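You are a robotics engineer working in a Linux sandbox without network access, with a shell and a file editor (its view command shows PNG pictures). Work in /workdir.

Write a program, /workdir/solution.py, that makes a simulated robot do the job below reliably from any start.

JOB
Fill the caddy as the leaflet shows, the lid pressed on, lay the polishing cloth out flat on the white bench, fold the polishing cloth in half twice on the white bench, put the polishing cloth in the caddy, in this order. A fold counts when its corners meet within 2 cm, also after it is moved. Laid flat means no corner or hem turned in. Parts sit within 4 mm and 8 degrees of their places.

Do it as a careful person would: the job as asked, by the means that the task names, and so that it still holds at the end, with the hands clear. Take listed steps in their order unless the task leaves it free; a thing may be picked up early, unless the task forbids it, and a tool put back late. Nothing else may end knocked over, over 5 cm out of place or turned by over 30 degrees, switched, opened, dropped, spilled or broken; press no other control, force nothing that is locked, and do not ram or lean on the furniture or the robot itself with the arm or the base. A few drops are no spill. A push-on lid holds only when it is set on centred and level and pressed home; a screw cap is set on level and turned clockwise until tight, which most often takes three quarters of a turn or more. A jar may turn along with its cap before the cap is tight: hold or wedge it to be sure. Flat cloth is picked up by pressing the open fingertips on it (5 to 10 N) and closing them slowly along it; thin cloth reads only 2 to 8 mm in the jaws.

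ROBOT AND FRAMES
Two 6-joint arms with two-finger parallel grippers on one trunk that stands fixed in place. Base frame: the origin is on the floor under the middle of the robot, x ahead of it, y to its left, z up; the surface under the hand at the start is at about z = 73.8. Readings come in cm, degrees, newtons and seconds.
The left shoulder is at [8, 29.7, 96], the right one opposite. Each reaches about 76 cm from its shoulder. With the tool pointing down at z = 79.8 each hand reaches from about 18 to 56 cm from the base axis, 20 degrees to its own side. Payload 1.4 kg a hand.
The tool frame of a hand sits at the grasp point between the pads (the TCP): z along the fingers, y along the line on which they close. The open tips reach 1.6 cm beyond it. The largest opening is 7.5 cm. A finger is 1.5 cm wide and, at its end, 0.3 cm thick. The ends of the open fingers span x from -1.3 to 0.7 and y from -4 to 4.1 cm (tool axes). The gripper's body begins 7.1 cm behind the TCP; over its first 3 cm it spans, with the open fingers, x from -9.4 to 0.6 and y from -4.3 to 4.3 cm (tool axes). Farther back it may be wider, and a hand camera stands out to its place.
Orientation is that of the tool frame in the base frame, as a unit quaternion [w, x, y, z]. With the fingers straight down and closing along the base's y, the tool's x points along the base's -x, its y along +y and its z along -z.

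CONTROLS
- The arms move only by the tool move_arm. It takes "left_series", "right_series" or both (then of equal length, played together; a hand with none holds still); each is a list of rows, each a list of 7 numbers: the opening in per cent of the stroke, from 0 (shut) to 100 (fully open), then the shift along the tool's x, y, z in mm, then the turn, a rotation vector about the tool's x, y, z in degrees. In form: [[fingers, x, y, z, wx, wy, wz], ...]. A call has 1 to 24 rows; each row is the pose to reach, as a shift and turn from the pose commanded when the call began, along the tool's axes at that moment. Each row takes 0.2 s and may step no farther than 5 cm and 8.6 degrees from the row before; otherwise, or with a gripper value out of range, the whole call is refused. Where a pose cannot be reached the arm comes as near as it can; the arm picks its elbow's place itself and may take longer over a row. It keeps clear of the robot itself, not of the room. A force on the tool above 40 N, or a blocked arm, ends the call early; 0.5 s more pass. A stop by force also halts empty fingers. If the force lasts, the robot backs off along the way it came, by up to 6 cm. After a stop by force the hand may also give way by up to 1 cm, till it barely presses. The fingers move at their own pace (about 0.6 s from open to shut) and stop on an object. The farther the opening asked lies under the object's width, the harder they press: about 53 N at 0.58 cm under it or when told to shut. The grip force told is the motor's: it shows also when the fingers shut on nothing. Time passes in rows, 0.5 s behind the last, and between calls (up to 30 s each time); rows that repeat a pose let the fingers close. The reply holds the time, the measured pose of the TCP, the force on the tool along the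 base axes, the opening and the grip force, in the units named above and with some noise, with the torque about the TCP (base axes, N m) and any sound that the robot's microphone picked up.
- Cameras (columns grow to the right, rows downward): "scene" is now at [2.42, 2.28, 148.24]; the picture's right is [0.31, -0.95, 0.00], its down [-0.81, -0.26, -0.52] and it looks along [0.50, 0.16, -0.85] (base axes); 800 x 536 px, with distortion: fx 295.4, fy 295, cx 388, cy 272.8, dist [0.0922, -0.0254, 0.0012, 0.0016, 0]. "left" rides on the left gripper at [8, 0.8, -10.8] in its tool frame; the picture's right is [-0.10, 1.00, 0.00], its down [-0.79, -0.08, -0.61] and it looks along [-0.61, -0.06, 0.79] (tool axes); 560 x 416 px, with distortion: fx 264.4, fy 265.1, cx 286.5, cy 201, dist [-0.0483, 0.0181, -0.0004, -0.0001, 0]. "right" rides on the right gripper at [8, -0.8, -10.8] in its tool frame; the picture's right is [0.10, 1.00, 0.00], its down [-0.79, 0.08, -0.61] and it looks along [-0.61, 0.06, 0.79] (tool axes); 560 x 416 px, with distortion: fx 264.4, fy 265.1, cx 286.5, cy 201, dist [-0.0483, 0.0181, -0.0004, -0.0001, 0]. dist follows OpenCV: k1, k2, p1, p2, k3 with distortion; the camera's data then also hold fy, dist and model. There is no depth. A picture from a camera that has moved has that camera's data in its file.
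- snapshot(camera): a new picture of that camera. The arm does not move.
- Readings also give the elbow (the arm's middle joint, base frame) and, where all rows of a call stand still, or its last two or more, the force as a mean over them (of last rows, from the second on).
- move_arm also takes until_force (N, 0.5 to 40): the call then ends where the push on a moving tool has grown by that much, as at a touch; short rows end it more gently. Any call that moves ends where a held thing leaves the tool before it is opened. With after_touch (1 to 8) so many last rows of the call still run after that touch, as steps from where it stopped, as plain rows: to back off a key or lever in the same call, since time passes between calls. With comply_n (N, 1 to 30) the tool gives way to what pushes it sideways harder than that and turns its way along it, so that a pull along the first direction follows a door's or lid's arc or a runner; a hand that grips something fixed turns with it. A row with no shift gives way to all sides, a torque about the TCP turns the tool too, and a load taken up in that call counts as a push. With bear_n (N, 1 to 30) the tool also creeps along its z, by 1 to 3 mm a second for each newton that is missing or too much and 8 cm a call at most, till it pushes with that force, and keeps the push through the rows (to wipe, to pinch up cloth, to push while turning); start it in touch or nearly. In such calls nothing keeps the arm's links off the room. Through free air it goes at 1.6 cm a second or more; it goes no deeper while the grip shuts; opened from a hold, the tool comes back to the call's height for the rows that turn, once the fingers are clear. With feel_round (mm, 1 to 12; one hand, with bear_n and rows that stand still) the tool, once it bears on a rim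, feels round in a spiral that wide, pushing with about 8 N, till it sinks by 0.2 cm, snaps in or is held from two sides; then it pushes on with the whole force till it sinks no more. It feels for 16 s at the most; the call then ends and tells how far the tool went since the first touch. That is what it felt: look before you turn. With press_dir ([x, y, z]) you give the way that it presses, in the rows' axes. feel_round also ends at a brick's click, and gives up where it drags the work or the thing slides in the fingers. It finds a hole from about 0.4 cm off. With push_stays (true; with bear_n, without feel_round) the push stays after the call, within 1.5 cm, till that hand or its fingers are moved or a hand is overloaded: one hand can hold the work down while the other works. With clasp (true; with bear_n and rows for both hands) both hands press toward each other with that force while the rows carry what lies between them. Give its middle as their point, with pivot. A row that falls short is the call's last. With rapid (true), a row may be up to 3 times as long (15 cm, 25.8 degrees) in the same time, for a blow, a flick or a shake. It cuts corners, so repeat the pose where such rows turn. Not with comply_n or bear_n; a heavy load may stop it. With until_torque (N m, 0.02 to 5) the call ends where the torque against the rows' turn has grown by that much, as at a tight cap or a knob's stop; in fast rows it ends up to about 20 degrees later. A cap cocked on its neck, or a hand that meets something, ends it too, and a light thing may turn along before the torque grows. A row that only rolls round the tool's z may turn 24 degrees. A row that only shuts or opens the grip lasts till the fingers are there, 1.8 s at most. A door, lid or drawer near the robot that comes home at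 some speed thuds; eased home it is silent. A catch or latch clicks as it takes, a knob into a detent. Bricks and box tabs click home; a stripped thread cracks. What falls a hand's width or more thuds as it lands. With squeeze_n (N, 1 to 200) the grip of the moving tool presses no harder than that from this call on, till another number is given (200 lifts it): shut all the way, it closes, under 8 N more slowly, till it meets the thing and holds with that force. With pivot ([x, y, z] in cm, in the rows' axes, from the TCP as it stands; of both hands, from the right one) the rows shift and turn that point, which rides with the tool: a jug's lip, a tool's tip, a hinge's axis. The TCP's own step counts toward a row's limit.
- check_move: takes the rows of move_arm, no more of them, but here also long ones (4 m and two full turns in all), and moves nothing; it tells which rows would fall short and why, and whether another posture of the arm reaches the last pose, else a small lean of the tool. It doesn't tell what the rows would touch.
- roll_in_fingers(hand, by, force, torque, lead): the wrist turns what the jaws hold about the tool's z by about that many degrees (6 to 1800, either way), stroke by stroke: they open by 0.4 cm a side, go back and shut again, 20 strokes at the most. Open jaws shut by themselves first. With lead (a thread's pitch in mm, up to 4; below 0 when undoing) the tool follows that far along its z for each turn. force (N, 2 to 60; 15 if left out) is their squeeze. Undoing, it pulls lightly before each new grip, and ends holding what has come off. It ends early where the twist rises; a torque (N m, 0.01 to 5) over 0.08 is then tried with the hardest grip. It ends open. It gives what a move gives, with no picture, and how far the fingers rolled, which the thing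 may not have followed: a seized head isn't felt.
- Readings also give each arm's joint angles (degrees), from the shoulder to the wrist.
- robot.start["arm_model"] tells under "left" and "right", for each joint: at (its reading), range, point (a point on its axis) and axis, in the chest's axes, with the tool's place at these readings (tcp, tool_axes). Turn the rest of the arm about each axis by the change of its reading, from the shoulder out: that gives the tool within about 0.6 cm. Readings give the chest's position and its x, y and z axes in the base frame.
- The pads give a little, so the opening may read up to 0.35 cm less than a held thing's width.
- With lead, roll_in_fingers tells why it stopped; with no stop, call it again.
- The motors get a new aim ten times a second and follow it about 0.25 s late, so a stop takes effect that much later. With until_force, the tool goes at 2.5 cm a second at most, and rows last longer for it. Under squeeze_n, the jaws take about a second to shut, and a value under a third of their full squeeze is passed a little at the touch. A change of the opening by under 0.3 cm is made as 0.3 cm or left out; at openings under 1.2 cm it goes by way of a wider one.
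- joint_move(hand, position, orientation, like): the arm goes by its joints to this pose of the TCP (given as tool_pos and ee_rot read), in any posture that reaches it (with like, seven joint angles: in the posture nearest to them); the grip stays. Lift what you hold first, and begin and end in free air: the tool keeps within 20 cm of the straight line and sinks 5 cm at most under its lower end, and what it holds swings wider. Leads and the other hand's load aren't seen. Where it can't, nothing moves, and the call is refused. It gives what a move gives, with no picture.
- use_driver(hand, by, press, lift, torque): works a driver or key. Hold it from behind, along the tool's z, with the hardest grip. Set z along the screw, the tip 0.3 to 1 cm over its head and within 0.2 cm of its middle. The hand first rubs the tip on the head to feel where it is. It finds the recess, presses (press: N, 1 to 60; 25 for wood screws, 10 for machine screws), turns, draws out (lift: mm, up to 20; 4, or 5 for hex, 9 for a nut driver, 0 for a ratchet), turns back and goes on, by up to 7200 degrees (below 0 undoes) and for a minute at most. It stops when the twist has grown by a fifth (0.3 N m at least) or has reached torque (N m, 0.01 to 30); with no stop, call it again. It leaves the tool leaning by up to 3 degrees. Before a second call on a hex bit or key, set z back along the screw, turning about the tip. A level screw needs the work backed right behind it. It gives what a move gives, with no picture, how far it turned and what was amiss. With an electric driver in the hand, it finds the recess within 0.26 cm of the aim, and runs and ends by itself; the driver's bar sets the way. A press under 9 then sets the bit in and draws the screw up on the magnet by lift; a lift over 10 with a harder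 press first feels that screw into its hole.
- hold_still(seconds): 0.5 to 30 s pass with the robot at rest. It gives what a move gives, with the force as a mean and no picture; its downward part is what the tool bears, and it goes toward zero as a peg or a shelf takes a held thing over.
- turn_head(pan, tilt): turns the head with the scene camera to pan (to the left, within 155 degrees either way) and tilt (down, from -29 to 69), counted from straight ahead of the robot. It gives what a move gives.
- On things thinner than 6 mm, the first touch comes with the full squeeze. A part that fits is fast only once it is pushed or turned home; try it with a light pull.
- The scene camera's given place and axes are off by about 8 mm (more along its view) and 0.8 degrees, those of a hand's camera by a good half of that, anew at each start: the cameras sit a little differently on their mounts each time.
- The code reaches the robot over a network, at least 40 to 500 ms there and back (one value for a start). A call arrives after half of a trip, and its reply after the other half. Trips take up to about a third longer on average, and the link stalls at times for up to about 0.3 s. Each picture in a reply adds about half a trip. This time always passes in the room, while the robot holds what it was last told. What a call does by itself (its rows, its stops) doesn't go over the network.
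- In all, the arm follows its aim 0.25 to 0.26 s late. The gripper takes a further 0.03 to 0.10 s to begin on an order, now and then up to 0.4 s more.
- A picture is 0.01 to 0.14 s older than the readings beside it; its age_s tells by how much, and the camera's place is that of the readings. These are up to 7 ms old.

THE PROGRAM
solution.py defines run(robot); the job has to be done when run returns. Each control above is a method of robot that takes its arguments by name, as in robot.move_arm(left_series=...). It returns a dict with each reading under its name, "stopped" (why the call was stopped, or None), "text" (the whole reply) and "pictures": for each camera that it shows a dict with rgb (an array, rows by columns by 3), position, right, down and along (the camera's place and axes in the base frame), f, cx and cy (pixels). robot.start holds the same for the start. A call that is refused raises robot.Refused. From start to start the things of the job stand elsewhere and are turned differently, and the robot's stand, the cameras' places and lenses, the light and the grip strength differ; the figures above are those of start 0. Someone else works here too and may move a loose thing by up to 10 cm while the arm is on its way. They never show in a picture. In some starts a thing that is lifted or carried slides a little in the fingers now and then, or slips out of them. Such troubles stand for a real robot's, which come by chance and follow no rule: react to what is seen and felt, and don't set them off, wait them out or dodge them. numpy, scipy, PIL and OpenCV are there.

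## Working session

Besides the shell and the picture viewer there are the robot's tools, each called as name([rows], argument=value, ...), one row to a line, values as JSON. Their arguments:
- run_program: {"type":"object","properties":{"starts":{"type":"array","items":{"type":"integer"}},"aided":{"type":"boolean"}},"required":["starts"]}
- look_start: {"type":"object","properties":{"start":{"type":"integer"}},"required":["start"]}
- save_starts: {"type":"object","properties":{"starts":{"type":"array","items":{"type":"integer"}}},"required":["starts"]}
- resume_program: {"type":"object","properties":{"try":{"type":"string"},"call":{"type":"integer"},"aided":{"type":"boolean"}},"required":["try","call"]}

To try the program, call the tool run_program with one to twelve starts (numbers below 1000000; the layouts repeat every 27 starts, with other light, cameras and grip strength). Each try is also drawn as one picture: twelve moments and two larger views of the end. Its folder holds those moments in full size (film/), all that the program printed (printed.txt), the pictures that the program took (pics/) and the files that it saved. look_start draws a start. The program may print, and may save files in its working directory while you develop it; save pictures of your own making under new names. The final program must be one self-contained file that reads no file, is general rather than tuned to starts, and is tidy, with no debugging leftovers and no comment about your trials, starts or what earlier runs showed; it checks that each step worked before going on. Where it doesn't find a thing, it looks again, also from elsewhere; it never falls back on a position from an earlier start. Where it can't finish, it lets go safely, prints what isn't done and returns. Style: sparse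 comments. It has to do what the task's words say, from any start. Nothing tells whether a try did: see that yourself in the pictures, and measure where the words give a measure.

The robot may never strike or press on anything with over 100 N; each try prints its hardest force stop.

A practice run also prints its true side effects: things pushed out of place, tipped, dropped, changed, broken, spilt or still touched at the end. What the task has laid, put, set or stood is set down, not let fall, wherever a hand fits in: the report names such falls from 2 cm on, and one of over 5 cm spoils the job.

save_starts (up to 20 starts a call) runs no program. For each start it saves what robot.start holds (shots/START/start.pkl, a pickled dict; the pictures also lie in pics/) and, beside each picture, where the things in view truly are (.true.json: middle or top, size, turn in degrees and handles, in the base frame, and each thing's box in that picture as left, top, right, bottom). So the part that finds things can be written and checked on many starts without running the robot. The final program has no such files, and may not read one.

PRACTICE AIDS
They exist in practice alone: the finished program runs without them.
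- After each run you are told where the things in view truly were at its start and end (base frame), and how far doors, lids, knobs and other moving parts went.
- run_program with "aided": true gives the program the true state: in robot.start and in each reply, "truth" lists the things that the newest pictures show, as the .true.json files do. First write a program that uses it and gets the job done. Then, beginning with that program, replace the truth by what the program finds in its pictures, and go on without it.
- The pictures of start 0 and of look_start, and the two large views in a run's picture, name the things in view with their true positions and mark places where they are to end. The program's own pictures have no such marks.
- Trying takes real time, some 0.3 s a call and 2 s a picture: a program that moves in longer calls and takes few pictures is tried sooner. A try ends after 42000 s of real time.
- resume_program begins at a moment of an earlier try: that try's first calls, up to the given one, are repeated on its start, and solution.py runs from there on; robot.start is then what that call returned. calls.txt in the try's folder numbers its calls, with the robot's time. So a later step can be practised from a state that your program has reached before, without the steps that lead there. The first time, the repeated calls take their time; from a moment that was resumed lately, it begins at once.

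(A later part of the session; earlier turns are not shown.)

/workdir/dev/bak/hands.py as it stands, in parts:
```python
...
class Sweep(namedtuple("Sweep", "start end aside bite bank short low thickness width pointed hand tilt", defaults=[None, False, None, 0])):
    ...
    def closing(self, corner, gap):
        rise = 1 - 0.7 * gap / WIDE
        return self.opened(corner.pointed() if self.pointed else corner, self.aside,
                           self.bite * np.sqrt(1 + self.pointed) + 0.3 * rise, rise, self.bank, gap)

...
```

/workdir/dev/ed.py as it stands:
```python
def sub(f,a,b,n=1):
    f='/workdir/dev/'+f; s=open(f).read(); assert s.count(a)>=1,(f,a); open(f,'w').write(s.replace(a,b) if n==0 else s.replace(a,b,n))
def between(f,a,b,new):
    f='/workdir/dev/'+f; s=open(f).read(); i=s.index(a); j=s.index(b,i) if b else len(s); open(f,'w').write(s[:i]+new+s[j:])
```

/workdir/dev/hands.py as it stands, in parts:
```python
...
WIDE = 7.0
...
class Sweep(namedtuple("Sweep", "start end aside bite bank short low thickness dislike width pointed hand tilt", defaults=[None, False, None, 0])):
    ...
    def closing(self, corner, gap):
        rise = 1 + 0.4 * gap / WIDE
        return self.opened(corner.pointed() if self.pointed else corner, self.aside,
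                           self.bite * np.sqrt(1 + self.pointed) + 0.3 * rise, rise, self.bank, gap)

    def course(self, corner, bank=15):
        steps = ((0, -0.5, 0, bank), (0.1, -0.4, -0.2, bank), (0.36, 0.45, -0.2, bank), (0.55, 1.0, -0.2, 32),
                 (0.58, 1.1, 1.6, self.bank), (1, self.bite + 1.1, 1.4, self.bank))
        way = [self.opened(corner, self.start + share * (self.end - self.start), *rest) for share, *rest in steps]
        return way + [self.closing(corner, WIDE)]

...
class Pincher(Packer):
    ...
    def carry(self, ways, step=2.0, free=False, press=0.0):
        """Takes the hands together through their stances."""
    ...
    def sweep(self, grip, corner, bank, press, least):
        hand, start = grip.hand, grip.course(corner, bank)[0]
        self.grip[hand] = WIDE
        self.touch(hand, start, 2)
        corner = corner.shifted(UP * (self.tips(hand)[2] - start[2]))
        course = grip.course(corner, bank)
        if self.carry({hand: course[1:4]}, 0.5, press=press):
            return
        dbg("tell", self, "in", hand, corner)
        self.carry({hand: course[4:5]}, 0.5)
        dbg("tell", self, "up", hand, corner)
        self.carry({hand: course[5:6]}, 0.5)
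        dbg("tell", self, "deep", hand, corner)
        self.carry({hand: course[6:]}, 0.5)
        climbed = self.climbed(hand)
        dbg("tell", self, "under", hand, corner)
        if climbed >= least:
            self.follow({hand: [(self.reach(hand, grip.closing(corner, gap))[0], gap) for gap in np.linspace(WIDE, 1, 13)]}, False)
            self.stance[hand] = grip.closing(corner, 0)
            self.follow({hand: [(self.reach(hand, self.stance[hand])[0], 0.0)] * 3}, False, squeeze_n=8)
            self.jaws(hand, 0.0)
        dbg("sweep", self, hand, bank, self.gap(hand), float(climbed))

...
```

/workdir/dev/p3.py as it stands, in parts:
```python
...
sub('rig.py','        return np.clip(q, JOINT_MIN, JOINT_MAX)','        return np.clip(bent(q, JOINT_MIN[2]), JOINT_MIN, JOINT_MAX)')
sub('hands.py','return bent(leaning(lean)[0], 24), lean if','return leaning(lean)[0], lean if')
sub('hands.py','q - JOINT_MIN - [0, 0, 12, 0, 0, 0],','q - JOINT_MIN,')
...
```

```bash
cd /workdir/dev && cat cloth.py
```

```text
# ---------------------------------------------------------------- laying out and folding

HANG = {1: 46.0, 2: 37.0}
Pinch = namedtuple("Pinch", "aside short low bank bite force half lift thick")
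TIP = Pinch(aside=1.0, short=1.5, low=1.4, bank=0, bite=2.9, force=5, half=1.1, lift=0.6, thick=9)
HEM = Pinch(aside=3.3, short=1.0, low=1.9, bank=BANK, bite=3.0, force=6.5, half=1.4, lift=0.5, thick=0.55)
SINGLE = Sweep(start=11.8, end=2.8, aside=2.8, bite=1.8, bank=36, short=1.5, low=2.1, thickness=0.1, dislike=(0.8, 0, 2.5))
RAISED = SINGLE._replace(start=9.5, dislike=(0.3, 0, 0.7))
DOUBLE = Sweep(start=11.5, end=3.2, aside=3.2, bite=2.0, bank=42, short=2.5, low=2.3, thickness=0.245, dislike=(0.3, 0, 1.8), width=FOLDED)
STACK = DOUBLE._replace(end=2.5, aside=0.0, bite=2.5, bank=45, short=4.7, low=3.0, thickness=0.395, pointed=True)
ARC = ((16, 8), (10.5, 7.7), (5.5, 5), (1.8, 1.7), (0, 0))
SWING = ((90, 1.1), (75, 1.1), (60, 1.1), (45, 1.1), (30, 1.1), (15, 0.6), (0, 0))
RAISE = ((-0.5, 0, 45), (1, 6, 25), (5, 15, 0), (5, 26, 0))
TRAIL = ((18, 26, 0), (18.7, 16, 0), (11.5, 12, 10), (4, 5.5, 30), (0, 0, 45))


def first_fold(grip, corner, mate, tow):
    """Up and back, which tows the far hem into reach, and then over onto that hem."""
    lift = [grip.holding(corner, *step) for step in ((1.2, 5, 22), (10.4 - tow, 14, 15))]
    return lift + [grip.holding(mate, back, rise, 3) for back, rise in ARC]


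def second_fold(grip, corner, mate):
    """The loose corners go low round the middle of the loose hems, so that the first crease is never bent on edge."""
    far = grip.aside > FOLDED / 2
    pivot, way_round = mate.at(FOLDED * far, FOLDED), mate.spin * (-1 if far else 1)
    lifted = grip.holding(corner, 0.3, 0.6, grip.bank)
    swing = [grip.holding(mate.swung(way_round * angle, pivot), 0.3 * rise, rise, 40) for angle, rise in SWING]
    return [lifted, moved((lifted + swing[0]) / 2, UP * 2.5)] + swing


def stowing(grip, corner, place):
    """The folded cloth is hung up by its four corners and trailed into the tray."""
    return [grip.holding(corner, *step) for step in RAISE] + [grip.holding(place, *step) for step in TRAIL]


def inward_turn(corners):
    """On which side of two held corners the cloth lay, seen from behind the hands: ahead (0) or behind (180)."""
    return 0 if left_of(corners["left"].along) @ corners["left"].inward > 0 else 180


class Folder(Pincher):
    def __init__(self, robot):
        super().__init__(robot)
        self.released, self.sides, self.fumbled, self.stale = [], [], [], 0

    # Seeing

    def overview(self):
        view = self.look()
        for name in ("caddy", "stand"):
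            if name not in self.world.on or self.observe(view, name, 0.6) < 0.35:
                self.track(view, name)
        return view

    def see_cloth(self):
        """The cloth's outline on the bench, from the head."""
        zone = self.bench @ pose(p=[-12, 0, 0.1])
        self.park(watch=plane_grid(zone @ pose(p=[0, 16, 0]), (22, 30), 4).reshape(-1, 3))
        pan, tilt = self.state["head pan, tilt"]
        for turn in (0, 15, -15):
            if turn:
                self.read(self.robot.turn_head(pan=pan + turn, tilt=tilt))
            view = self.overview()
            bare = ~view.hull(apply(inv(view.T) @ self.world.place("caddy"), SHAPES["caddy"].corners), 2)
            outline = Outline(view, zone, (27, 49), bare)
            if outline.area > 30:
                self.heap = heap_points(view, self.bench, bare)
                dbg("cloth", self, outline, self.sides)
                return outline
        raise Trouble("the cloth wasn't found")

    def close_look(self, hand, point):
        view = self.look(hand)
        for name in ("caddy", "stand"):
            if name in self.world.on and self.in_sight(view, name) > 0.7:
                self.observe(view, name, 0.65)
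        outline = Outline(view, pose(self.bench[:3, :3], self.grounded(point) + UP * 0.15), (20, 20), ~self.cover(view, "bench"))
        dbg("close", self, view, outline)
        return outline

    def grounded(self, point):
        return np.r_[point[:2], self.world.level]

    def crowding(self, points):
        """How badly cloth at these points would lie."""
        inside = apply(inv(self.bench), points)[:, 0].min() + BENCH_HALF[0]
        return (max(0, 4.5 - self.distance(points + UP, ["cloth"]).min()) / 1.5) ** 2 + max(0, 2.5 - inside) ** 2

    def find_site(self):
        """Where to lay the cloth so that it can be folded, even if it comes to lie a little off; x is the way from the robot."""
        def rough(T):
            total = self.crowding(apply(T, square)) + (heading(T[:3, 0]) / 70) ** 2
            for hand in HANDS:
                corners = apply(T, np.array([[-1, SIDE[hand], 0], [1, SIDE[hand], 0]]) * 13.5)
                far = norm((corners - arm_root(hand)) * LEVEL)
                wall = BENCH_HALF[1] - apply(inv(self.bench), corners)[:, 1]
                total += (np.maximum([(far - 50) / 9, (far - 66) / 1.5, (28 - far) / 4, (16 - wall) / 5], 0) ** 2).sum()
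            return total

        def misses(T):
            near = zip(HANDS, square_hems(T, CLOTH_SIDE)[3])
            return sum(next(self.grips_on(SINGLE._replace(hand=hand), corner), [12])[0] for hand, corner in near)

        square = plane_grid(pose(), [CLOTH_SIDE / 2] * 2, CLOTH_SIDE / 10).reshape(-1, 3)
        spots = plane_grid(pose(p=[-11, 19, 0]), (8, 12), 2).reshape(-1, 3)
        sites = [self.bench @ pose(rot_z(turn), spot) for spot in spots for turn in range(-30, 111, 10)]
        best = (np.inf,)
        for cost, site in sorted(zip(map(rough, sites), sites), key=by_score)[:200]:
            for share, shift, turn in ((1, 0, 0), (0.2, -2, -6), (0.2, -2, 6), (0.2, 3, 0)):
                cost += share * misses(site @ pose(rot_z(turn), [shift, -turn / 3, 0])) if cost < best[0] else 0
            cost += min(self.plan_first(square_hems(site, CLOTH_SIDE))[0] / 2, 25) if cost + 1 < best[0] else 1
            best = min(best, (cost, site), key=by_score)
        dbg("site", self, *best)
        return best[1]

    # Laying out

    def take(self, stances, find, inward, grip):
        """Pinches the cloth where a close look shows it to be. Gives the stances used."""
        hands, used, deeper = list(stances), {}, 0.0
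        for hand in hands:
            self.hover(hand, stances[hand], grip.bite + MARGIN)
        for _ in range(3):
            for hand in hands:
                used[hand] = find(hand, self.close_look(hand, stances[hand][:3]))
                if used[hand] is None:
                    raise Slip("the cloth wasn't where it had been seen")
            self.pinch({hand: moved(used[hand], inward * deeper) for hand in hands}, inward, grip)
            if not all(map(self.has_cloth, hands)):
                grip = grip._replace(force=grip.force + 2, half=0.7 * grip.half, lift=0.5 * grip.lift)
                deeper += 0.6
            hands = [hand for hand in hands if not self.has_cloth(hand) or self.gap(hand) > grip.thick]
            for hand in hands:
                self.carry({hand: [moved(used[hand], UP * 0.8)]}, 1.0)
                self.jaws(hand, grip.bite + MARGIN)
                self.carry({hand: [drawn_back(used[hand])]})
            for hand in HANDS:
                self.sync(hand)
            if not hands:
                return used
        raise Slip("the cloth wasn't gripped")

    def take_tip(self, hand, stance, tip):
        def find(_, outline):
            point = outline.tip(tip.point, tip.inward)
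            if point is not None:
                return moved(stance, (point - tip.point) * LEVEL)
            return stance if outline.share(stance[:3] + BALL)[1] > 0.3 else None

        stance = banked(stance, 4 * left_of(toward(stance[3])) @ tip.inward)
        self.take({hand: stance}, find, tip.inward, TIP)

    def take_hem(self, ways, corners):
        def find(hand, outline):
            found = outline.corner(corners[hand])
            dbg("corner", self, outline, corners[hand], found)
            return found and gone_along(ways[hand][0], corners[hand], found)

        self.take({hand: way[0] for hand, way in ways.items()}, find, corners["left"].inward, HEM)

    def tip_stances(self, tips):
        """For pinching tips of the cloth. Two hands close across the line between them."""
        between, stances = np.mean([tip.point for tip in tips.values()], 0), {}
        for hand, tip in tips.items():
            along = unit(between - tip.point) if len(tips) == 2 else tip.inward
            bite = tip.inward * 0.8 + along * 0.9 if tip.square > 0.3 and len(tips) == 2 else tip.inward * 1.7
            stances[hand] = stance_at(self.grounded(tip.point + bite), heading(along))
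        return stances

    def lift_ways(self, starts, middle):
        """Ways from these stances up to over the site, and down again there."""
        between = np.mean([start[:3] for start in starts.values()], 0)
        turn = wrap(heading(self.site[:3, 1]) - heading(starts["left"][:3] - between)) if len(starts) == 2 else 0.0
        stages = ((between, 0, 0), (0.5 * (between + middle), 20, 0.3),
                  (self.site[:3, 3], HANG[len(starts)], 1), (self.site[:3, 3], 1, 1))
        return {hand: [stance_at(self.grounded(at) + UP * height + rot_z(share * turn) @ (start[:3] - between), start[3] + share * turn)
                       for at, height, share in stages] for hand, start in starts.items()}

    def hem_ways(self, outline, corners):
        """For lifting the cloth by a hem, clear of any corner that is turned in."""
        starts = {}
        for hand, corner in corners.items():
            point = corner.at(max(HEM.aside, 1.4 * outline.lack(corner) + 2.2), (HEM.bite - MARGIN) / 2)
            starts[hand] = stance_at(self.grounded(point), heading(corner.along), bank=4 * corner.spin)
        return self.choose(self.lift_ways(starts, outline.points.mean(0)), 24, flip=0.5)

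    def best_hold(self, outline, luck):
        """What to lift the cloth by: best of all a straight, smooth hem, else tips."""
        tips = [tip for tip in outline.vertices() if apply(inv(self.bench), tip.point + tip.inward * 1.9)[0] > 0.5 - BENCH_HALF[0]]
        worth, middle = {}, outline.points.mean(0)
        for tip in tips:
            before = [square for point, square in self.released if norm((point - tip.point) * LEVEL) < 7]
            tip.square = max([tip.square] + [0.6 * square for square in before])
            worth[tip] = min(tip.square, 0.6) - (0.3 + 0.4 * self.stale) * bool(before) + luck()
        holds = [(worth[tip] - 0.6, {hand: tip}) for tip in tips for hand in HANDS]
        for a, b in itertools.permutations(tips, 2):
            span, bulge = norm(a.point - b.point) / CLOTH_SIDE, outline.bulge(a, b)
            hem = min(span, 1) * (0.5 + min(max(a.square, b.square), 0.6)) / (1 + (bulge / 1.5) ** 2)
            if span > 0.4:
                holds.append((worth[a] + worth[b] + (hem if span < 1.07 else -1.0), {"left": a, "right": b}))
        hems = outline.hems() if outline.area > 0.7 * CLOTH_SIDE ** 2 else []
        for a, b in hems:
            lacks = outline.lack(a), outline.lack(b)
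            if 0.92 < norm(a.point - b.point) / CLOTH_SIDE < 1.07 and outline.stray(a, b) < 1.0 and max(lacks) < 3.6:
                value = 4.2 - outline.ruffle(a, b) / min(outline.ruffle(*ends) for ends in hems) - 0.12 * sum(lacks) + luck()
                holds += [(value, dict(zip(HANDS, ends))) for ends in ((a, b), (b, a))]
        best = (-np.inf, None, None)
        for value, hold in sorted(holds, key=lambda entry: -entry[0]):
            if value > best[0]:
                if isinstance(hold.get("left"), Corner):
                    cost, ways = self.hem_ways(outline, hold)
                else:
                    cost, ways = self.choose(self.lift_ways(self.tip_stances(hold), middle), 80, flip=0.5)
                dbg("hold", self, value, cost, hold)
                if value - 0.25 * cost > best[0]:
                    best = (value - 0.25 * cost, hold, ways)
        if best[1] is None:
            raise Trouble("no hand reaches the cloth")
        return best[1:]

    def span(self):
        return norm(self.stance["left"][:3] - self.stance["right"][:3])

    def stretch(self):
        """Moves the hands apart till the cloth holds them back."""
        def spans():
            return self.span(), norm(self.tips("left") - self.tips("right"))

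        def widen(by):
            self.carry({hand: [moved(self.stance[hand], self.site[:3, 1] * SIDE[hand] * by / 2)] for hand in HANDS})

        asked, got = spans()
        while asked - got < 1.7 and got < 41 and all(map(self.has_cloth, HANDS)):
            widen(1.6)
            asked, got = spans()
        dbg("stretch", self, asked, got)
        widen(got + 0.7 - asked)

    def plan_trail(self, turns, runs, half, grip, ending):
        """The best way to lower the hanging cloth while drawing it along, so that it trails out flat.

        Gives the ways, which go on as the ending says, and the corner that will lie behind each hand."""
        hands = [hand for hand in HANDS if self.has_cloth(hand)]
        across, trials = self.site[:3, 1], []
        drop = HANG[len(hands)] - 10
        for turn, aside, run, drag in itertools.product(turns, (0, 3, -3, 6, -6), runs, (12, 8, 4)):
            way = rot_z(turn) @ self.site[:3, 0]
            middle = self.site[:3, 3] + way * run + across * aside
            strip = plane_grid(pose(rot_z(heading(way)), middle), half, 1)
            cost = self.crowding(strip.reshape(-1, 3)) + max(0, 2 - self.distance(strip[0] - way * drag + UP, ["cloth"]).min())
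            cost += (aside / 4) ** 2 + (3 * run / np.ptp(runs)) ** 2 - 2 * abs(way @ across) - drag / 2
            trials.append((cost, way, middle - way * half[0], drag))
        best = (np.inf,)
        for cost, way, hem, drag in sorted(trials, key=by_score):
            if cost + 3 < best[0]:
                ways, corners = {}, {}
                for hand in hands:
                    out = across * SIDE[hand] * (len(hands) - 1)
                    corners[hand] = Corner(hem + out * half[1], -out, way)
                    azimuth, tilt = self.stance[hand][3:5]
                    azimuth += wrap(heading(way) + 90 - azimuth, 180)
                    ways[hand] = [stance_at(corners[hand].at(grip.aside, x, drop + z), azimuth, tilt) for x, z in ((-drag, 2), (4, -2.7))]
                    ways[hand] += ending(corners[hand], azimuth)
                strain, ways = self.choose(ways, 24 if grip.bank else 80, pinching=False)
                best = min(best, (cost + strain, ways, corners), key=by_score)
        if np.isinf(best[0]):
            raise Slip("there is no way to lay the cloth")
        dbg("lay", self, *best[:2])
        return best[1:]

    def settle(self, ways):
        """Goes to the start of the ways and lets the hanging cloth swing out."""
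        self.carry({hand: way[:1] for hand, way in ways.items()}, 1.2, free=True)
< truncated lines 277-358 >
...."""
        for cost, tilt in zip(grip.dislike, (0, 12, 24)):
            grip = grip._replace(tilt=tilt)
            course = grip.course(corner)
            strain, balls = self.strain(grip.hand, course + onward(grip), len(course))
            if balls:
                yield cost + strain, grip, balls

    def plan_pin(self, hand, point, corner, balls):
        """How a hand holds the cloth down while the other sweeps a hem. Gives (cost, stance)."""
        cost, ways = self.choose({hand: [stance_at(point + UP * 0.2, heading(-corner.inward), 24)]}, 80, flip=2, passing=balls[:6])
        return cost, ways and ways[hand][0]

    def plan_hem(self, holds, onward):
        """How the hands take a hem by its corners, one after the other. Gives (cost, the holds with their grips, the pin)."""
        def options(grip, hand, corner, *more):
            return [(cost, (grip, corner, *more), balls)
                    for cost, grip, balls in self.grips_on(grip._replace(hand=hand), corner, lambda grip: onward(grip, corner, *more))]

        def pins(hand, corner, *_):
            for tilt in (12, 24, 36):
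                stance = SINGLE._replace(hand=hand, tilt=tilt).stance(corner, 2, 6, 0, 0)
                cost, balls = self.strain(hand, [stance], 1)
                if balls:
                    yield cost + tilt / 100, stance, balls[0]

        best = (np.inf,)
        for first, second in (holds, holds[::-1]):
            firsts = options(SINGLE, *first)
            seconds = firsts and options(RAISED, *second)
            pinned = seconds and list(pins(*second))
            for a, b, pin in itertools.product(firsts, seconds, pinned):
                cost = a[0] + b[0] + pin[0] + 3 * (first[0] in self.fumbled)
                if cost < best[0]:
                    cost += self.clash(min(map(apart, a[2][:7] + a[2][7:8] * 7 + a[2][7:], [pin[2]] * 7 + b[2])))
                    best = min(best, (cost, [a[1], b[1]], pin[1]), key=by_score)
        return best

    def plan_first(self, hems):
        """Gives (cost, each hand's grip with its corner and that one's mate, the pin, how far to tow)."""
        best = (np.inf,)
        for pairs, tow in itertools.product(facing(hems), (16, 12, 8, 3)):
            holds = [(hand, corner, mate.shifted(mate.inward * (tow - 1))) for hand, (corner, mate) in zip(HANDS, pairs)]
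            strip = np.array([holds[0][2].at(0, FOLDED), holds[1][2].at(0, FOLDED), holds[1][2].point, holds[0][2].point])
            cost = self.crowding(np.linspace(strip, np.roll(strip, 1, 0), 8).reshape(-1, 3))
            strain, *plan = self.plan_hem(holds, lambda *hold: first_fold(*hold, tow)) if cost + 1 < best[0] else [np.inf]
            if cost + strain + 0.5 < best[0]:
                cost += strain + min(self.plan_second(hems_of(strip), pairs[0][0].inward)[0], 30)
                best = min(best, (cost, *plan, tow), key=by_score)
        return best

    def plan_second(self, hems, side):
        """Gives (cost, grip, corner, its mate, the other hand's stance)."""
        best = (np.inf,)
        for (corner, mate), hand in itertools.product(sum(facing(hems), []), HANDS):
            if abs(corner.along @ side) < 0.7:
                continue
            grip = DOUBLE._replace(hand=hand, aside=FOLDED - 4.5 if corner.along @ side > 0 else DOUBLE.aside)
            for cost, grip, balls in self.grips_on(grip, corner, lambda grip: second_fold(grip, corner, mate)):
                if cost + 0.3 < best[0]:
                    extra, pin = self.plan_pin(OTHER[hand], corner.at(FOLDED / 2, 17), corner, balls)
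                    best = min(best, (cost + extra, grip, corner, mate, pin), key=by_score)
        return best

    def tray_corners(self, spin):
        caddy = self.world.place("caddy")
        middle = pose(caddy[:3, :3], self.grounded(apply(caddy, TRAY_MIDDLE)))
        return [corner for corner in sum(square_hems(middle, FOLDED), ()) if corner.spin == spin]

    def plan_stow(self, loose):
        """Gives (cost, grip, corner, which of the tray's corners it goes to, the other hand's stance)."""
        best = (np.inf,)
        for corner, hand in itertools.product((loose, loose.turned()), HANDS):
            for cost, grip, balls in self.grips_on(STACK._replace(hand=hand), corner):
                if cost + 0.3 < best[0]:
                    extra, pin = self.plan_pin(OTHER[hand], corner.at(FOLDED / 2, 12), corner, balls)
                    for index, place in enumerate(self.tray_corners(corner.spin) if cost + extra < best[0] else []):
                        strain = self.strain(hand, stowing(grip, corner, place), 0)[0]
                        best = min(best, (cost + extra + strain, grip, corner, index, pin), key=by_score)
        return best

    def plan_shove(self, loose):
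        """How to push and turn the folded cloth so that it can be stowed. Gives (cost, hand, way, turn)."""
        start, trials = self.grounded(loose.at(FOLDED / 2, FOLDED / 2)), []
        root = min(map(arm_root, HANDS), key=lambda root: norm(root - self.world.place("caddy")[:3, 3]))
        rim = np.array([toward(angle) for angle in range(0, 360, 20)]) * 0.65 * FOLDED
        for spot, hand, extra in itertools.product(plane_grid(pose(p=start), (12, 12), 4).reshape(-1, 3), HANDS, (0, 25, -25, 50, -50)):
            turn = wrap(heading(spot - root) + extra - heading(loose.diagonal))
            ahead = heading((start + spot) / 2 - arm_root(hand))
            for tilt in (0, 15, 30):
                way = np.linspace(stance_at(start, ahead - turn / 2, tilt), stance_at(spot, ahead + turn / 2, tilt), 5)
                if not any(self.reach(hand, stance)[1] for stance in way[[0, -1]]):
                    cost = self.crowding(spot + rim) + norm(spot - start) / 15 + abs(turn) / 90 + (abs(extra) + tilt) / 50
                    trials.append((cost + max(0, norm((spot - root) * LEVEL) - 54) / 3, hand, way, turn))
                    break
        best = (np.inf,)
        for count, (cost, hand, way, turn) in enumerate(sorted(trials, key=by_score)[:80]):
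            if cost + count / 5 < best[0] and self.strain(hand, way, 1)[0] < 3:
                stows = [self.plan_stow(loose.swung(turn + error, start).shifted(way[-1, :3] - start))[0] for error in (-8, 8)]
                best = min(best, (cost + min(stows) + min(np.ptp(np.minimum(stows, 99)), 6) / 2, hand, way, turn), key=by_score)
        return best

    # Folding and stowing

    def find_corner(self, grip, corner):
        outline = self.close_look(grip.hand, corner.point)
        found = outline.corner(corner, grip.width)
        dbg("corner", self, outline, corner, found)
        return found

    def take_layers(self, grip, corner):
        """Sweeps a hem till all its layers are in the jaws. Gives the corner as it was seen."""
        hand = grip.hand
        for bank, press, least in ((15, 1.5, 0.9), (9, 2.5, 0.7), (20, 1.5, 0.4), (12, 2, 0)):
            found = self.find_corner(grip, corner)
            if not found or norm(found.point - corner.point) > 4:
                raise Slip("the cloth wasn't where it had been seen")
            corner = found
            self.sweep(grip, corner, bank, press, least)
            if self.has_cloth(hand) and self.gap(hand) > grip.thickness:
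                return corner
            self.carry({hand: [moved(self.stance[hand], UP)]})
            self.let_go([hand], -corner.inward)
            self.sync(hand)
            self.carry({hand: [drawn_back(grip.watching(corner))]})
        self.fumbled = [hand]
        raise Blocked("the cloth's hem wasn't gripped")

    def take_pinned(self, grip, corner, pin):
        other = OTHER[grip.hand]
        self.hover(grip.hand, grip.watching(corner), WIDE)
        self.hover(other, pin, WIDE)
        self.touch(other, pin, 4)
        try:
            return self.take_layers(grip, corner)
        finally:
            self.carry({other: [moved(pin, UP * 6 + corner.inward * 3)]})

    def take_both(self, holds, pin):
        """The first hand takes its corner and lifts it, which raises the hem for the second."""
        first, second = map(list, holds)
        first[1] = self.take_pinned(*first[:2], pin)
        self.lead({first[0].hand: [first[0].holding(first[1], 0, 1, first[0].bank), first[0].holding(first[1], 1.2, 5, 22)]})
        for hand in HANDS:
            self.sync(hand)
        self.carry({second[0].hand: [drawn_back(second[0].watching(second[1]))]}, free=True)
        second[1] = self.take_layers(*second[:2])
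        return first, second

    def lead(self, ways, step=1.2):
        self.carry({hand: [self.eased(hand, stance) for stance in way] for hand, way in ways.items()}, step, free=True)
        if not all(map(self.has_cloth, ways)):
            raise Slip("the cloth has slipped")

    def close_fold(self, hands, mate):
        self.lead({hand: [self.stance[hand]] for hand in hands})
        dbg("tell", self, "down", hands[0], mate)
        self.let_go(hands, -mate.inward, 6.5 - max(0, self.stance[hands[0]][5] * mate.spin) / 20)
        dbg("tell", self, "off", hands[0], mate)
        self.sides.append(-mate.inward)

    def fold_once(self, outline):
        cost, *plan = self.plan_first(outline.hems())
        dbg("fold", self, cost, plan)
        if np.isinf(cost):
            raise Blocked("the cloth lies badly for folding")
        holds, pin, tow = plan
        holds = self.take_both(holds, pin)
        span = self.span()
        for stage in (slice(1), slice(1, 4), slice(4, 5), slice(5, 6), slice(6, 7)):
            if stage.stop > 4:
                holds = [(grip, corner, self.find_corner(grip, mate) or mate) for grip, corner, mate in holds]
            ways = {hold[0].hand: np.array(first_fold(*hold, tow)[stage]) for hold in holds}
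            between = ways["left"][:, :3] - ways["right"][:, :3]
            for hand, way in ways.items():
                way[:, :3] += SIDE[hand] * (unit(between) * span - between) / 2
            self.lead(ways)
            for hand in HANDS:
                self.sync(hand)
        self.close_fold(list(ways), holds[0][2])

    def fold_again(self, outline):
        cost, *plan = self.plan_second(outline.hems(), self.sides[0])
        dbg("fold", self, cost, plan)
        if np.isinf(cost):
            raise Blocked("the cloth lies badly for folding")
        grip, corner, mate, pin = plan
        self.make_way({grip.hand: [grip.watching(mate)]})
        self.hover(grip.hand, grip.watching(mate), WIDE)
        mate = self.find_corner(grip, mate)
        if not mate:
            raise Slip("the cloth wasn't where it had been seen")
        way = second_fold(grip, self.take_pinned(grip, corner, pin), mate)
        self.lead({grip.hand: way[:1]})
        self.sync(grip.hand)
        dbg("tell", self, "lift", grip.hand, corner)
        self.make_way({grip.hand: way})
        self.lead({grip.hand: way[1:]}, 1.0)
        self.close_fold([grip.hand], mate)

    def shove(self, hand, way, turn):
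        self.make_way({hand: way})
        self.hover(hand, way[0], STROKE)
        self.touch(hand, way[0], 4)
        self.bear({hand: [(stance, STROKE) for stance in np.linspace(way[0], way[-1], 36)]}, 4)
        self.stance[hand] = way[-1]
        self.carry({hand: [drawn_back(way[-1])]})
        self.sides[:] = [rot_z(turn) @ side for side in self.sides]

    def stow(self, outline):
        """Lays the folded cloth in the tray, or turns it for that. Gives whether it is in."""
        loose = max(outline.hem(self.sides[0]), key=lambda corner: corner.point @ self.sides[1])
        self.sides[:] = -loose.inward, -loose.along
        cost, *plan = self.plan_stow(loose)
        dbg("fold", self, cost, plan)
        if cost > 5:
            better, *shove = self.plan_shove(loose)
            dbg("lay", self, better, shove and {shove[0]: shove[1]})
            if better + 1 < cost:
                self.shove(*shove)
                return False
        if np.isinf(cost):
            raise Blocked("the folded cloth can't be brought to the caddy")
        grip, corner, index, pin = plan
        corner = self.take_pinned(grip, corner, pin)
        for stage in (slice(1), slice(1, len(RAISE))):
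            way = stowing(grip, corner, self.tray_corners(corner.spin)[index])
            self.lead({grip.hand: way[stage]})
            self.sync(grip.hand)
            dbg("tell", self, "lift", grip.hand, corner)
            self.make_way({grip.hand: way})
        self.overview()
        place = self.tray_corners(corner.spin)[index]
        ways = {grip.hand: stowing(grip, corner, place)[len(RAISE):]}
        self.settle(ways)
        self.lead(ways, 1.0)
        dbg("tell", self, "down", grip.hand, place)
        self.let_go([grip.hand], -place.diagonal)
        dbg("tell", self, "off", grip.hand, place)
        return True

    def put_down(self):
        """After a mishap: lowers what the hands hold of the cloth onto the bench."""
        hands = [hand for hand in HANDS if self.has_cloth(hand)]
        if hands:
            self.carry({hand: [np.r_[self.grounded(self.stance[hand]) + UP * 1.5, self.stance[hand][3:]]] for hand in hands})
            self.let_go(hands, np.zeros(3))

    def lay_flat(self, outline, anew):
        """Lifts and lays the cloth till it lies flat with no corner or hem turned in. Gives its outline."""
        self.site = self.find_site()
        area, dice = 0.0, np.random.default_rng(0)
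        for lays in range(20):
            square = outline.flaw([]) < 1 + 0.03 * lays and (lays or not anew)
            if square:
                flat = self.corners_open(outline)
                outline = self.see_cloth()
                if flat:
                    return outline
            self.stale, area = (self.stale + 1) * (abs(outline.area - area) < 40), outline.area
            try:
                self.spread(outline, lambda: dice.normal(0, 0.03 + 0.06 * self.stale), square)
            except Slip as slip:
                dbg("slip", self, slip)
                self.put_down()
            outline = self.see_cloth()
        raise Trouble("the cloth doesn't lie flat")

    def pack_cloth(self):
        """Takes the cloth on, step by step, from whatever state it is seen in."""
        sides, astray = self.sides, False
        for _ in range(20):
            outline = self.see_cloth()
            while sides and (astray or outline.flaw(sides) > 1):
                sides.pop()
            try:
                if not sides:
                    self.fold_once(self.lay_flat(outline, astray))
                elif len(sides) == 1:
                    self.fold_again(outline)
                elif self.stow(outline):
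                    return
                astray = False
            except Slip as slip:
                dbg("slip", self, slip)
                astray = isinstance(slip, Blocked)
                self.put_down()
        raise Trouble("the cloth isn't folded")
```

```bash
cd /workdir/dev && sed -n 274,362p cloth.py
```

```text
    def settle(self, ways):
        """Goes to the start of the ways and lets the hanging cloth swing out."""
        self.carry({hand: way[:1] for hand, way in ways.items()}, 1.2, free=True)
        self.read(self.robot.hold_still(seconds=2.5))

    def onto(self, corner, grip, azimuth, course):
        """The way on which a held hem comes down onto a corner, with the fingers pointing ever more toward the cloth."""
        azimuth += wrap(heading(corner.inward) + 90 - azimuth, 180)
        bank = grip.bank * np.sign(left_of(toward(azimuth)) @ corner.inward)
        return [stance_at(corner.at(grip.aside, grip.short + back, grip.low + z), azimuth, bank=bank * share) for back, z, share in course]

    def lay(self, hands, turns, grip):
        def ending(corner, azimuth):
            return self.onto(Corner(corner.at(0, length), corner.along, -corner.inward), grip, azimuth, ((6, 3.5, 0.7), (0, 0, 1)))

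        length = HANG[len(hands)] - 7
        width = self.span() + 2 * grip.aside if len(hands) == 2 else 12.0
        ways, corners = self.plan_trail(turns, range(-6, 9, 3), (length / 2, width / 2), grip, ending)
        self.settle(ways)
        self.carry({hand: way[1:] for hand, way in ways.items()})
        self.let_go(hands, corners[hands[0]].inward)
        return {hand: way[-1, :3] for hand, way in ways.items()}

    def spread(self, outline, luck, turn_over):
        """Lifts the cloth by one or two tips and lays it down again, more open than before."""
        hold, ways = self.best_hold(outline, luck)
        by_hem = isinstance(hold.get("left"), Corner)
        squares = {hand: 0.6 if by_hem else tip.square for hand, tip in hold.items()}
        self.released = [(tip.point, 0.0) for tip in hold.values()]
        if by_hem:
            self.take_hem(ways, hold)
        for hand in [] if by_hem else sorted(hold, key=lambda hand: -squares[hand]):
            self.take_tip(hand, ways[hand][0], hold[hand])
        self.carry({hand: way[1:3] for hand, way in ways.items()})
        if len(hold) == 2:
            self.stretch()
        hands = [hand for hand in hold if self.has_cloth(hand)]
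        if not hands:
            raise Slip("the cloth has slipped")
        self.park([hand for hand in hold if hand not in hands])
        if len(hands) == 2 and by_hem:
            ends = self.lay(hands, [inward_turn(hold) + 180 * (not turn_over)], HEM)
        else:
            ends = self.lay(hands, range(0, 360, 180 if len(hands) == 2 else 30), TIP)
        self.released = [(ends[hand], squares[hand]) for hand in hands]

    def skim(self, hand, stance, outward):
        """Opens the jaws on the cloth: one finger pins it, while the other skims outward over it."""
        self.touch(hand, stance, 6)
        self.play({hand: [(self.pushing(hand, self.reach(hand, moved(self.stance[hand], outward * 0.6 * gap))[0], -UP * 6), gap)
                          for gap in np.linspace(self.grip[hand], STROKE, 12)[1:]]})
        self.stance[hand] = moved(stance, outward * 0.6 * STROKE)
        self.carry({hand: [moved(self.stance[hand], UP * 4), drawn_back(stance)]})

    def smooth(self, corner):
        """Looks closely at a corner and strokes it open if need be. Gives whether it lies open."""
        start = stance_at(self.grounded(corner.point + corner.diagonal * 5), heading(corner.diagonal) + 90)
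        cost, ways = min((self.choose({hand: [start]}, 28, flip=0.5) for hand in HANDS), key=by_score)
        dbg("lay", self, cost, ways)
        if not ways:
            return None
        (hand, (start,)), = ways.items()
        start[5] = -3 * np.sign(left_of(toward(start[3])) @ corner.diagonal)
        self.make_way(ways)
        self.hover(hand, start, 0.5)
        for stroked in (False, True):
            outline = self.close_look(hand, corner.point)
            found = outline.corner(corner)
            dbg("corner", self, outline, corner, found); dbg("lack", self, found and float(outline.lack(found)))
            if not found:
                return None
            if stroked or outline.lack(found) < 0.9:
                return outline.lack(found) < 1.35
            start[:3] = self.grounded(found.point + found.diagonal * np.clip(2 * outline.lack(found) + 1.5, 4.5, STROKE))
            self.skim(hand, start, np.sign(start[5]) * left_of(toward(start[3])))
            self.jaws(hand, 0.5)

    def corners_open(self, outline):
        seen = [(self.smooth(corner), outline.lack(corner) < 1.2) for corner, _ in outline.hems()]
        return all(afar if close is None else close for close, afar in seen)

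    # Planning the folds

    def grips_on(self, grip, corner, onward=lambda grip: []):
        """The tilts at which a hand can sweep a hem and go on, as (cost, grip, the arm's balls on the way)."""
        for cost, tilt in zip(grip.dislike, (0, 12, 24)):
            grip = grip._replace(tilt=tilt)
            course = grip.course(corner)
            strain, balls = self.strain(grip.hand, course + onward(grip), len(course))
```

```bash
cd /workdir/dev && cat > /tmp/e.py <<'EOF'
from ed import *
sub('hands.py','rise = 1 + 0.4 * gap / WIDE','rise = 1 - 0.7 * gap / WIDE')
between('hands.py','        steps = ((0, -0.5, 0, bank)','        way = [self.opened',
'''        steps = ((0, -0.5, 0, bank), (0.12, -0.5, -0.2, bank), (0.42, 0.4, -0.2, bank),
                 (0.75, self.bite - 0.6, -0.2, self.bank - 3), (1, self.bite, 0.2, self.bank))
''')
between('hands.py','        if self.carry({hand: course[1:4]}, 0.5, press=press):','        climbed = self.climbed',
'''        if self.carry({hand: course[1:4]}, 0.5, press=press) or self.carry({hand: course[4:5]}, 0.5, press=press / 3):
            return
        self.carry({hand: course[5:]}, 0.5)
''')
sub('cloth.py','a[2][:7] + a[2][7:8] * 7 + a[2][7:], [pin[2]] * 7 + b[2]','a[2][:6] + a[2][6:7] * 6 + a[2][6:], [pin[2]] * 6 + b[2]')
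EOF
cat ed.py; python /tmp/e.py 2>&1 || (cp /tmp/e.py e_tmp.py && python e_tmp.py); grep -n "steps = " -A5 hands.py; grep -n "def sweep" -A20 hands.py; cat c7.py opt.py job.py
```

```text
def sub(f,a,b,n=1):
    f='/workdir/dev/'+f; s=open(f).read(); assert s.count(a)>=1,(f,a); open(f,'w').write(s.replace(a,b) if n==0 else s.replace(a,b,n))
def between(f,a,b,new):
    f='/workdir/dev/'+f; s=open(f).read(); i=s.index(a); j=s.index(b,i) if b else len(s); open(f,'w').write(s[:i]+new+s[j:])
Traceback (most recent call last):
  File "/tmp/e.py", line 1, in <module>
    from ed import *
ModuleNotFoundError: No module named 'ed'
70:        steps = ((0, -0.5, 0, bank), (0.12, -0.5, -0.2, bank), (0.42, 0.4, -0.2, bank),
71-                 (0.75, self.bite - 0.6, -0.2, self.bank - 3), (1, self.bite, 0.2, self.bank))
72-        way = [self.opened(corner, self.start + share * (self.end - self.start), *rest) for share, *rest in steps]
73-        return way + [self.closing(corner, WIDE)]
74-
75-    def holding(self, corner, back, rise, bank):
256:    def sweep(self, grip, corner, bank, press, least):
257-        hand, start = grip.hand, grip.course(corner, bank)[0]
258-        self.grip[hand] = WIDE
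259-        self.touch(hand, start, 2)
260-        corner = corner.shifted(UP * (self.tips(hand)[2] - start[2]))
261-        course = grip.course(corner, bank)
262-        if self.carry({hand: course[1:4]}, 0.5, press=press) or self.carry({hand: course[4:5]}, 0.5, press=press / 3):
263-            return
264-        self.carry({hand: course[5:]}, 0.5)
265-        climbed = self.climbed(hand)
266-        dbg("tell", self, "under", hand, corner)
267-        if climbed >= least:
268-            self.follow({hand: [(self.reach(hand, grip.closing(corner, gap))[0], gap) for gap in np.linspace(WIDE, 1, 13)]}, False)
269-            self.stance[hand] = grip.closing(corner, 0)
270-            self.follow({hand: [(self.reach(hand, self.stance[hand])[0], 0.0)] * 3}, False, squeeze_n=8)
271-            self.jaws(hand, 0.0)
272-        dbg("sweep", self, hand, bank, self.gap(hand), float(climbed))
273-
274-    def has_cloth(self, hand):
275-        return self.grip[hand] == 0 and self.gap(hand) > LEAST_GAP
276-

def run(robot):
    rig = restore(Folder, robot); sides = rig.sides
    for _ in range(6):
        outline = rig.see_cloth()
        if sides and outline.flaw(sides) > 2.5: break
        try:
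            if len(sides) == 2:
                if rig.stow(outline): break
            elif sides: rig.fold_again(outline)
            else: rig.fold_once(outline)
        except Slip as slip:
            dbg("slip", rig, slip); rig.put_down()
    rig.park(); dbg("end", rig)
MAXN = 7; DOWN = 1; LIMIT = 1500

MAXN = 18; DOWN = 1; LIMIT = 4200
_flaw = Outline.flaw
Outline.flaw = lambda self, sides: _flaw(self, sides) / (2.5 if sides else 1)


# ---------------------------------------------------------------- the job

def run(robot):
    rig = Folder(robot)
    undone = list(PARTS) + ["cloth"]
    try:
        rig.find_room()
        for hand in HANDS:
            rig.calibrate(hand)
        for name in PARTS:
            rig.fit(name)
            dbg("stage", rig, name)
            undone.remove(name)
        rig.pack_cloth()
        undone.remove("cloth")
    except (Trouble, robot.Refused) as trouble:
        print(f"Stopped, as {trouble}. Not packed: {', '.join(undone)}.")
        with contextlib.suppress(Trouble, robot.Refused):
            rig.unload()
            rig.put_down()
    if "bench" in rig.world.slot:
        rig.park()
    dbg("end", rig)
```

```bash
cd /workdir/dev && ls . bak | tr '\n' ' ' ; echo; grep -il "spine" *.py bak/* ; grep -n -i "def stow" -A3 bak/cloth*.py | grep '"""' | cut -c1-200; ls /workdir; ls /workdir/tries 2>/dev/null | wc -l
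```

```text
.: arm0.py bak body.py build.py c1.py c2.py c20.py c3.py c4.py c5.py c6.py c7.py cal1.py cal2.py cal3.py cal3b.py cal4.py cal5.py cdbg.py cdbg_old.py cloth.py cloth_046.txt cloth_b.py cloth_c.py cloth_flip.txt cloth_hang.txt cloth_mid.py cloth_old.py cloth_pinch.py cm.pkl debug.py e1.py e10.py e11.py e2.py e20.py e21.py e22.py e23.py e24.py e25.py e26.py e27.py e28.py e29.py e3.py e30.py e31.py e32.py e33.py e34.py e35.py e36.py e37.py e38.py e39.py e4.py e40.py e5.py e6.py e7.py e8.py e9.py e_.py e_tmp.py ed.py ev.pkl ex.py find.py ft.py gs.py h1.py h2.py h3.py hands.py hands_c.py hands_mid.py hands_old.txt hands_pinch.py hz.py job.py k0.py kin.py lg lib.py ll mkstate.py mt.py o1.txt o2.txt opt.py outline.py p1.py p2.py p3.py parts.py pz.py r0.py rig.py rp.py sh.py shapes.py state.py t1.py t10.py t11.py t12.py t13.py t14.py t15.py t16.py t17.py t18.py t19.py t2.py t20.py t21.py t22.py t23.py t24.py t25.py t3.py t30.py t31.py t32.py t33.py t34.py t35.py t36.py t37.py t38.py t39.py t4.py t40.py t41.py t42.py t43.py t44.py t45.py t46.py t47.py t48.py t49.py t5.py t50.py t51.py t52.py t6.py t7.py t8.py t9.py tl tr.py truth.py util.py view.py world.py x0.py x1.py x2.py x3.py x4.py x5.py x6.py x7.py zm.py zo.py  bak: body.py body_117.py cloth.py cloth_117.py hands.py hands_117.py outline.py outline_117.py parts.py rig.py 
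bak/cloth.py-34-    """The folded cloth is hung up by its four corners and trailed into the tray."""
bak/cloth.py-540-        """Lays the folded cloth in the tray, or turns it for that. Gives whether it is in."""
bak/cloth_117.py-34-    """The folded cloth is hung up by its four corners and trailed into the tray."""
bak/cloth_117.py-540-        """Lays the folded cloth in the tray, or turns it for that. Gives whether it is in."""
dev
pics
runs
shots
solution.py
start0
v
0
```

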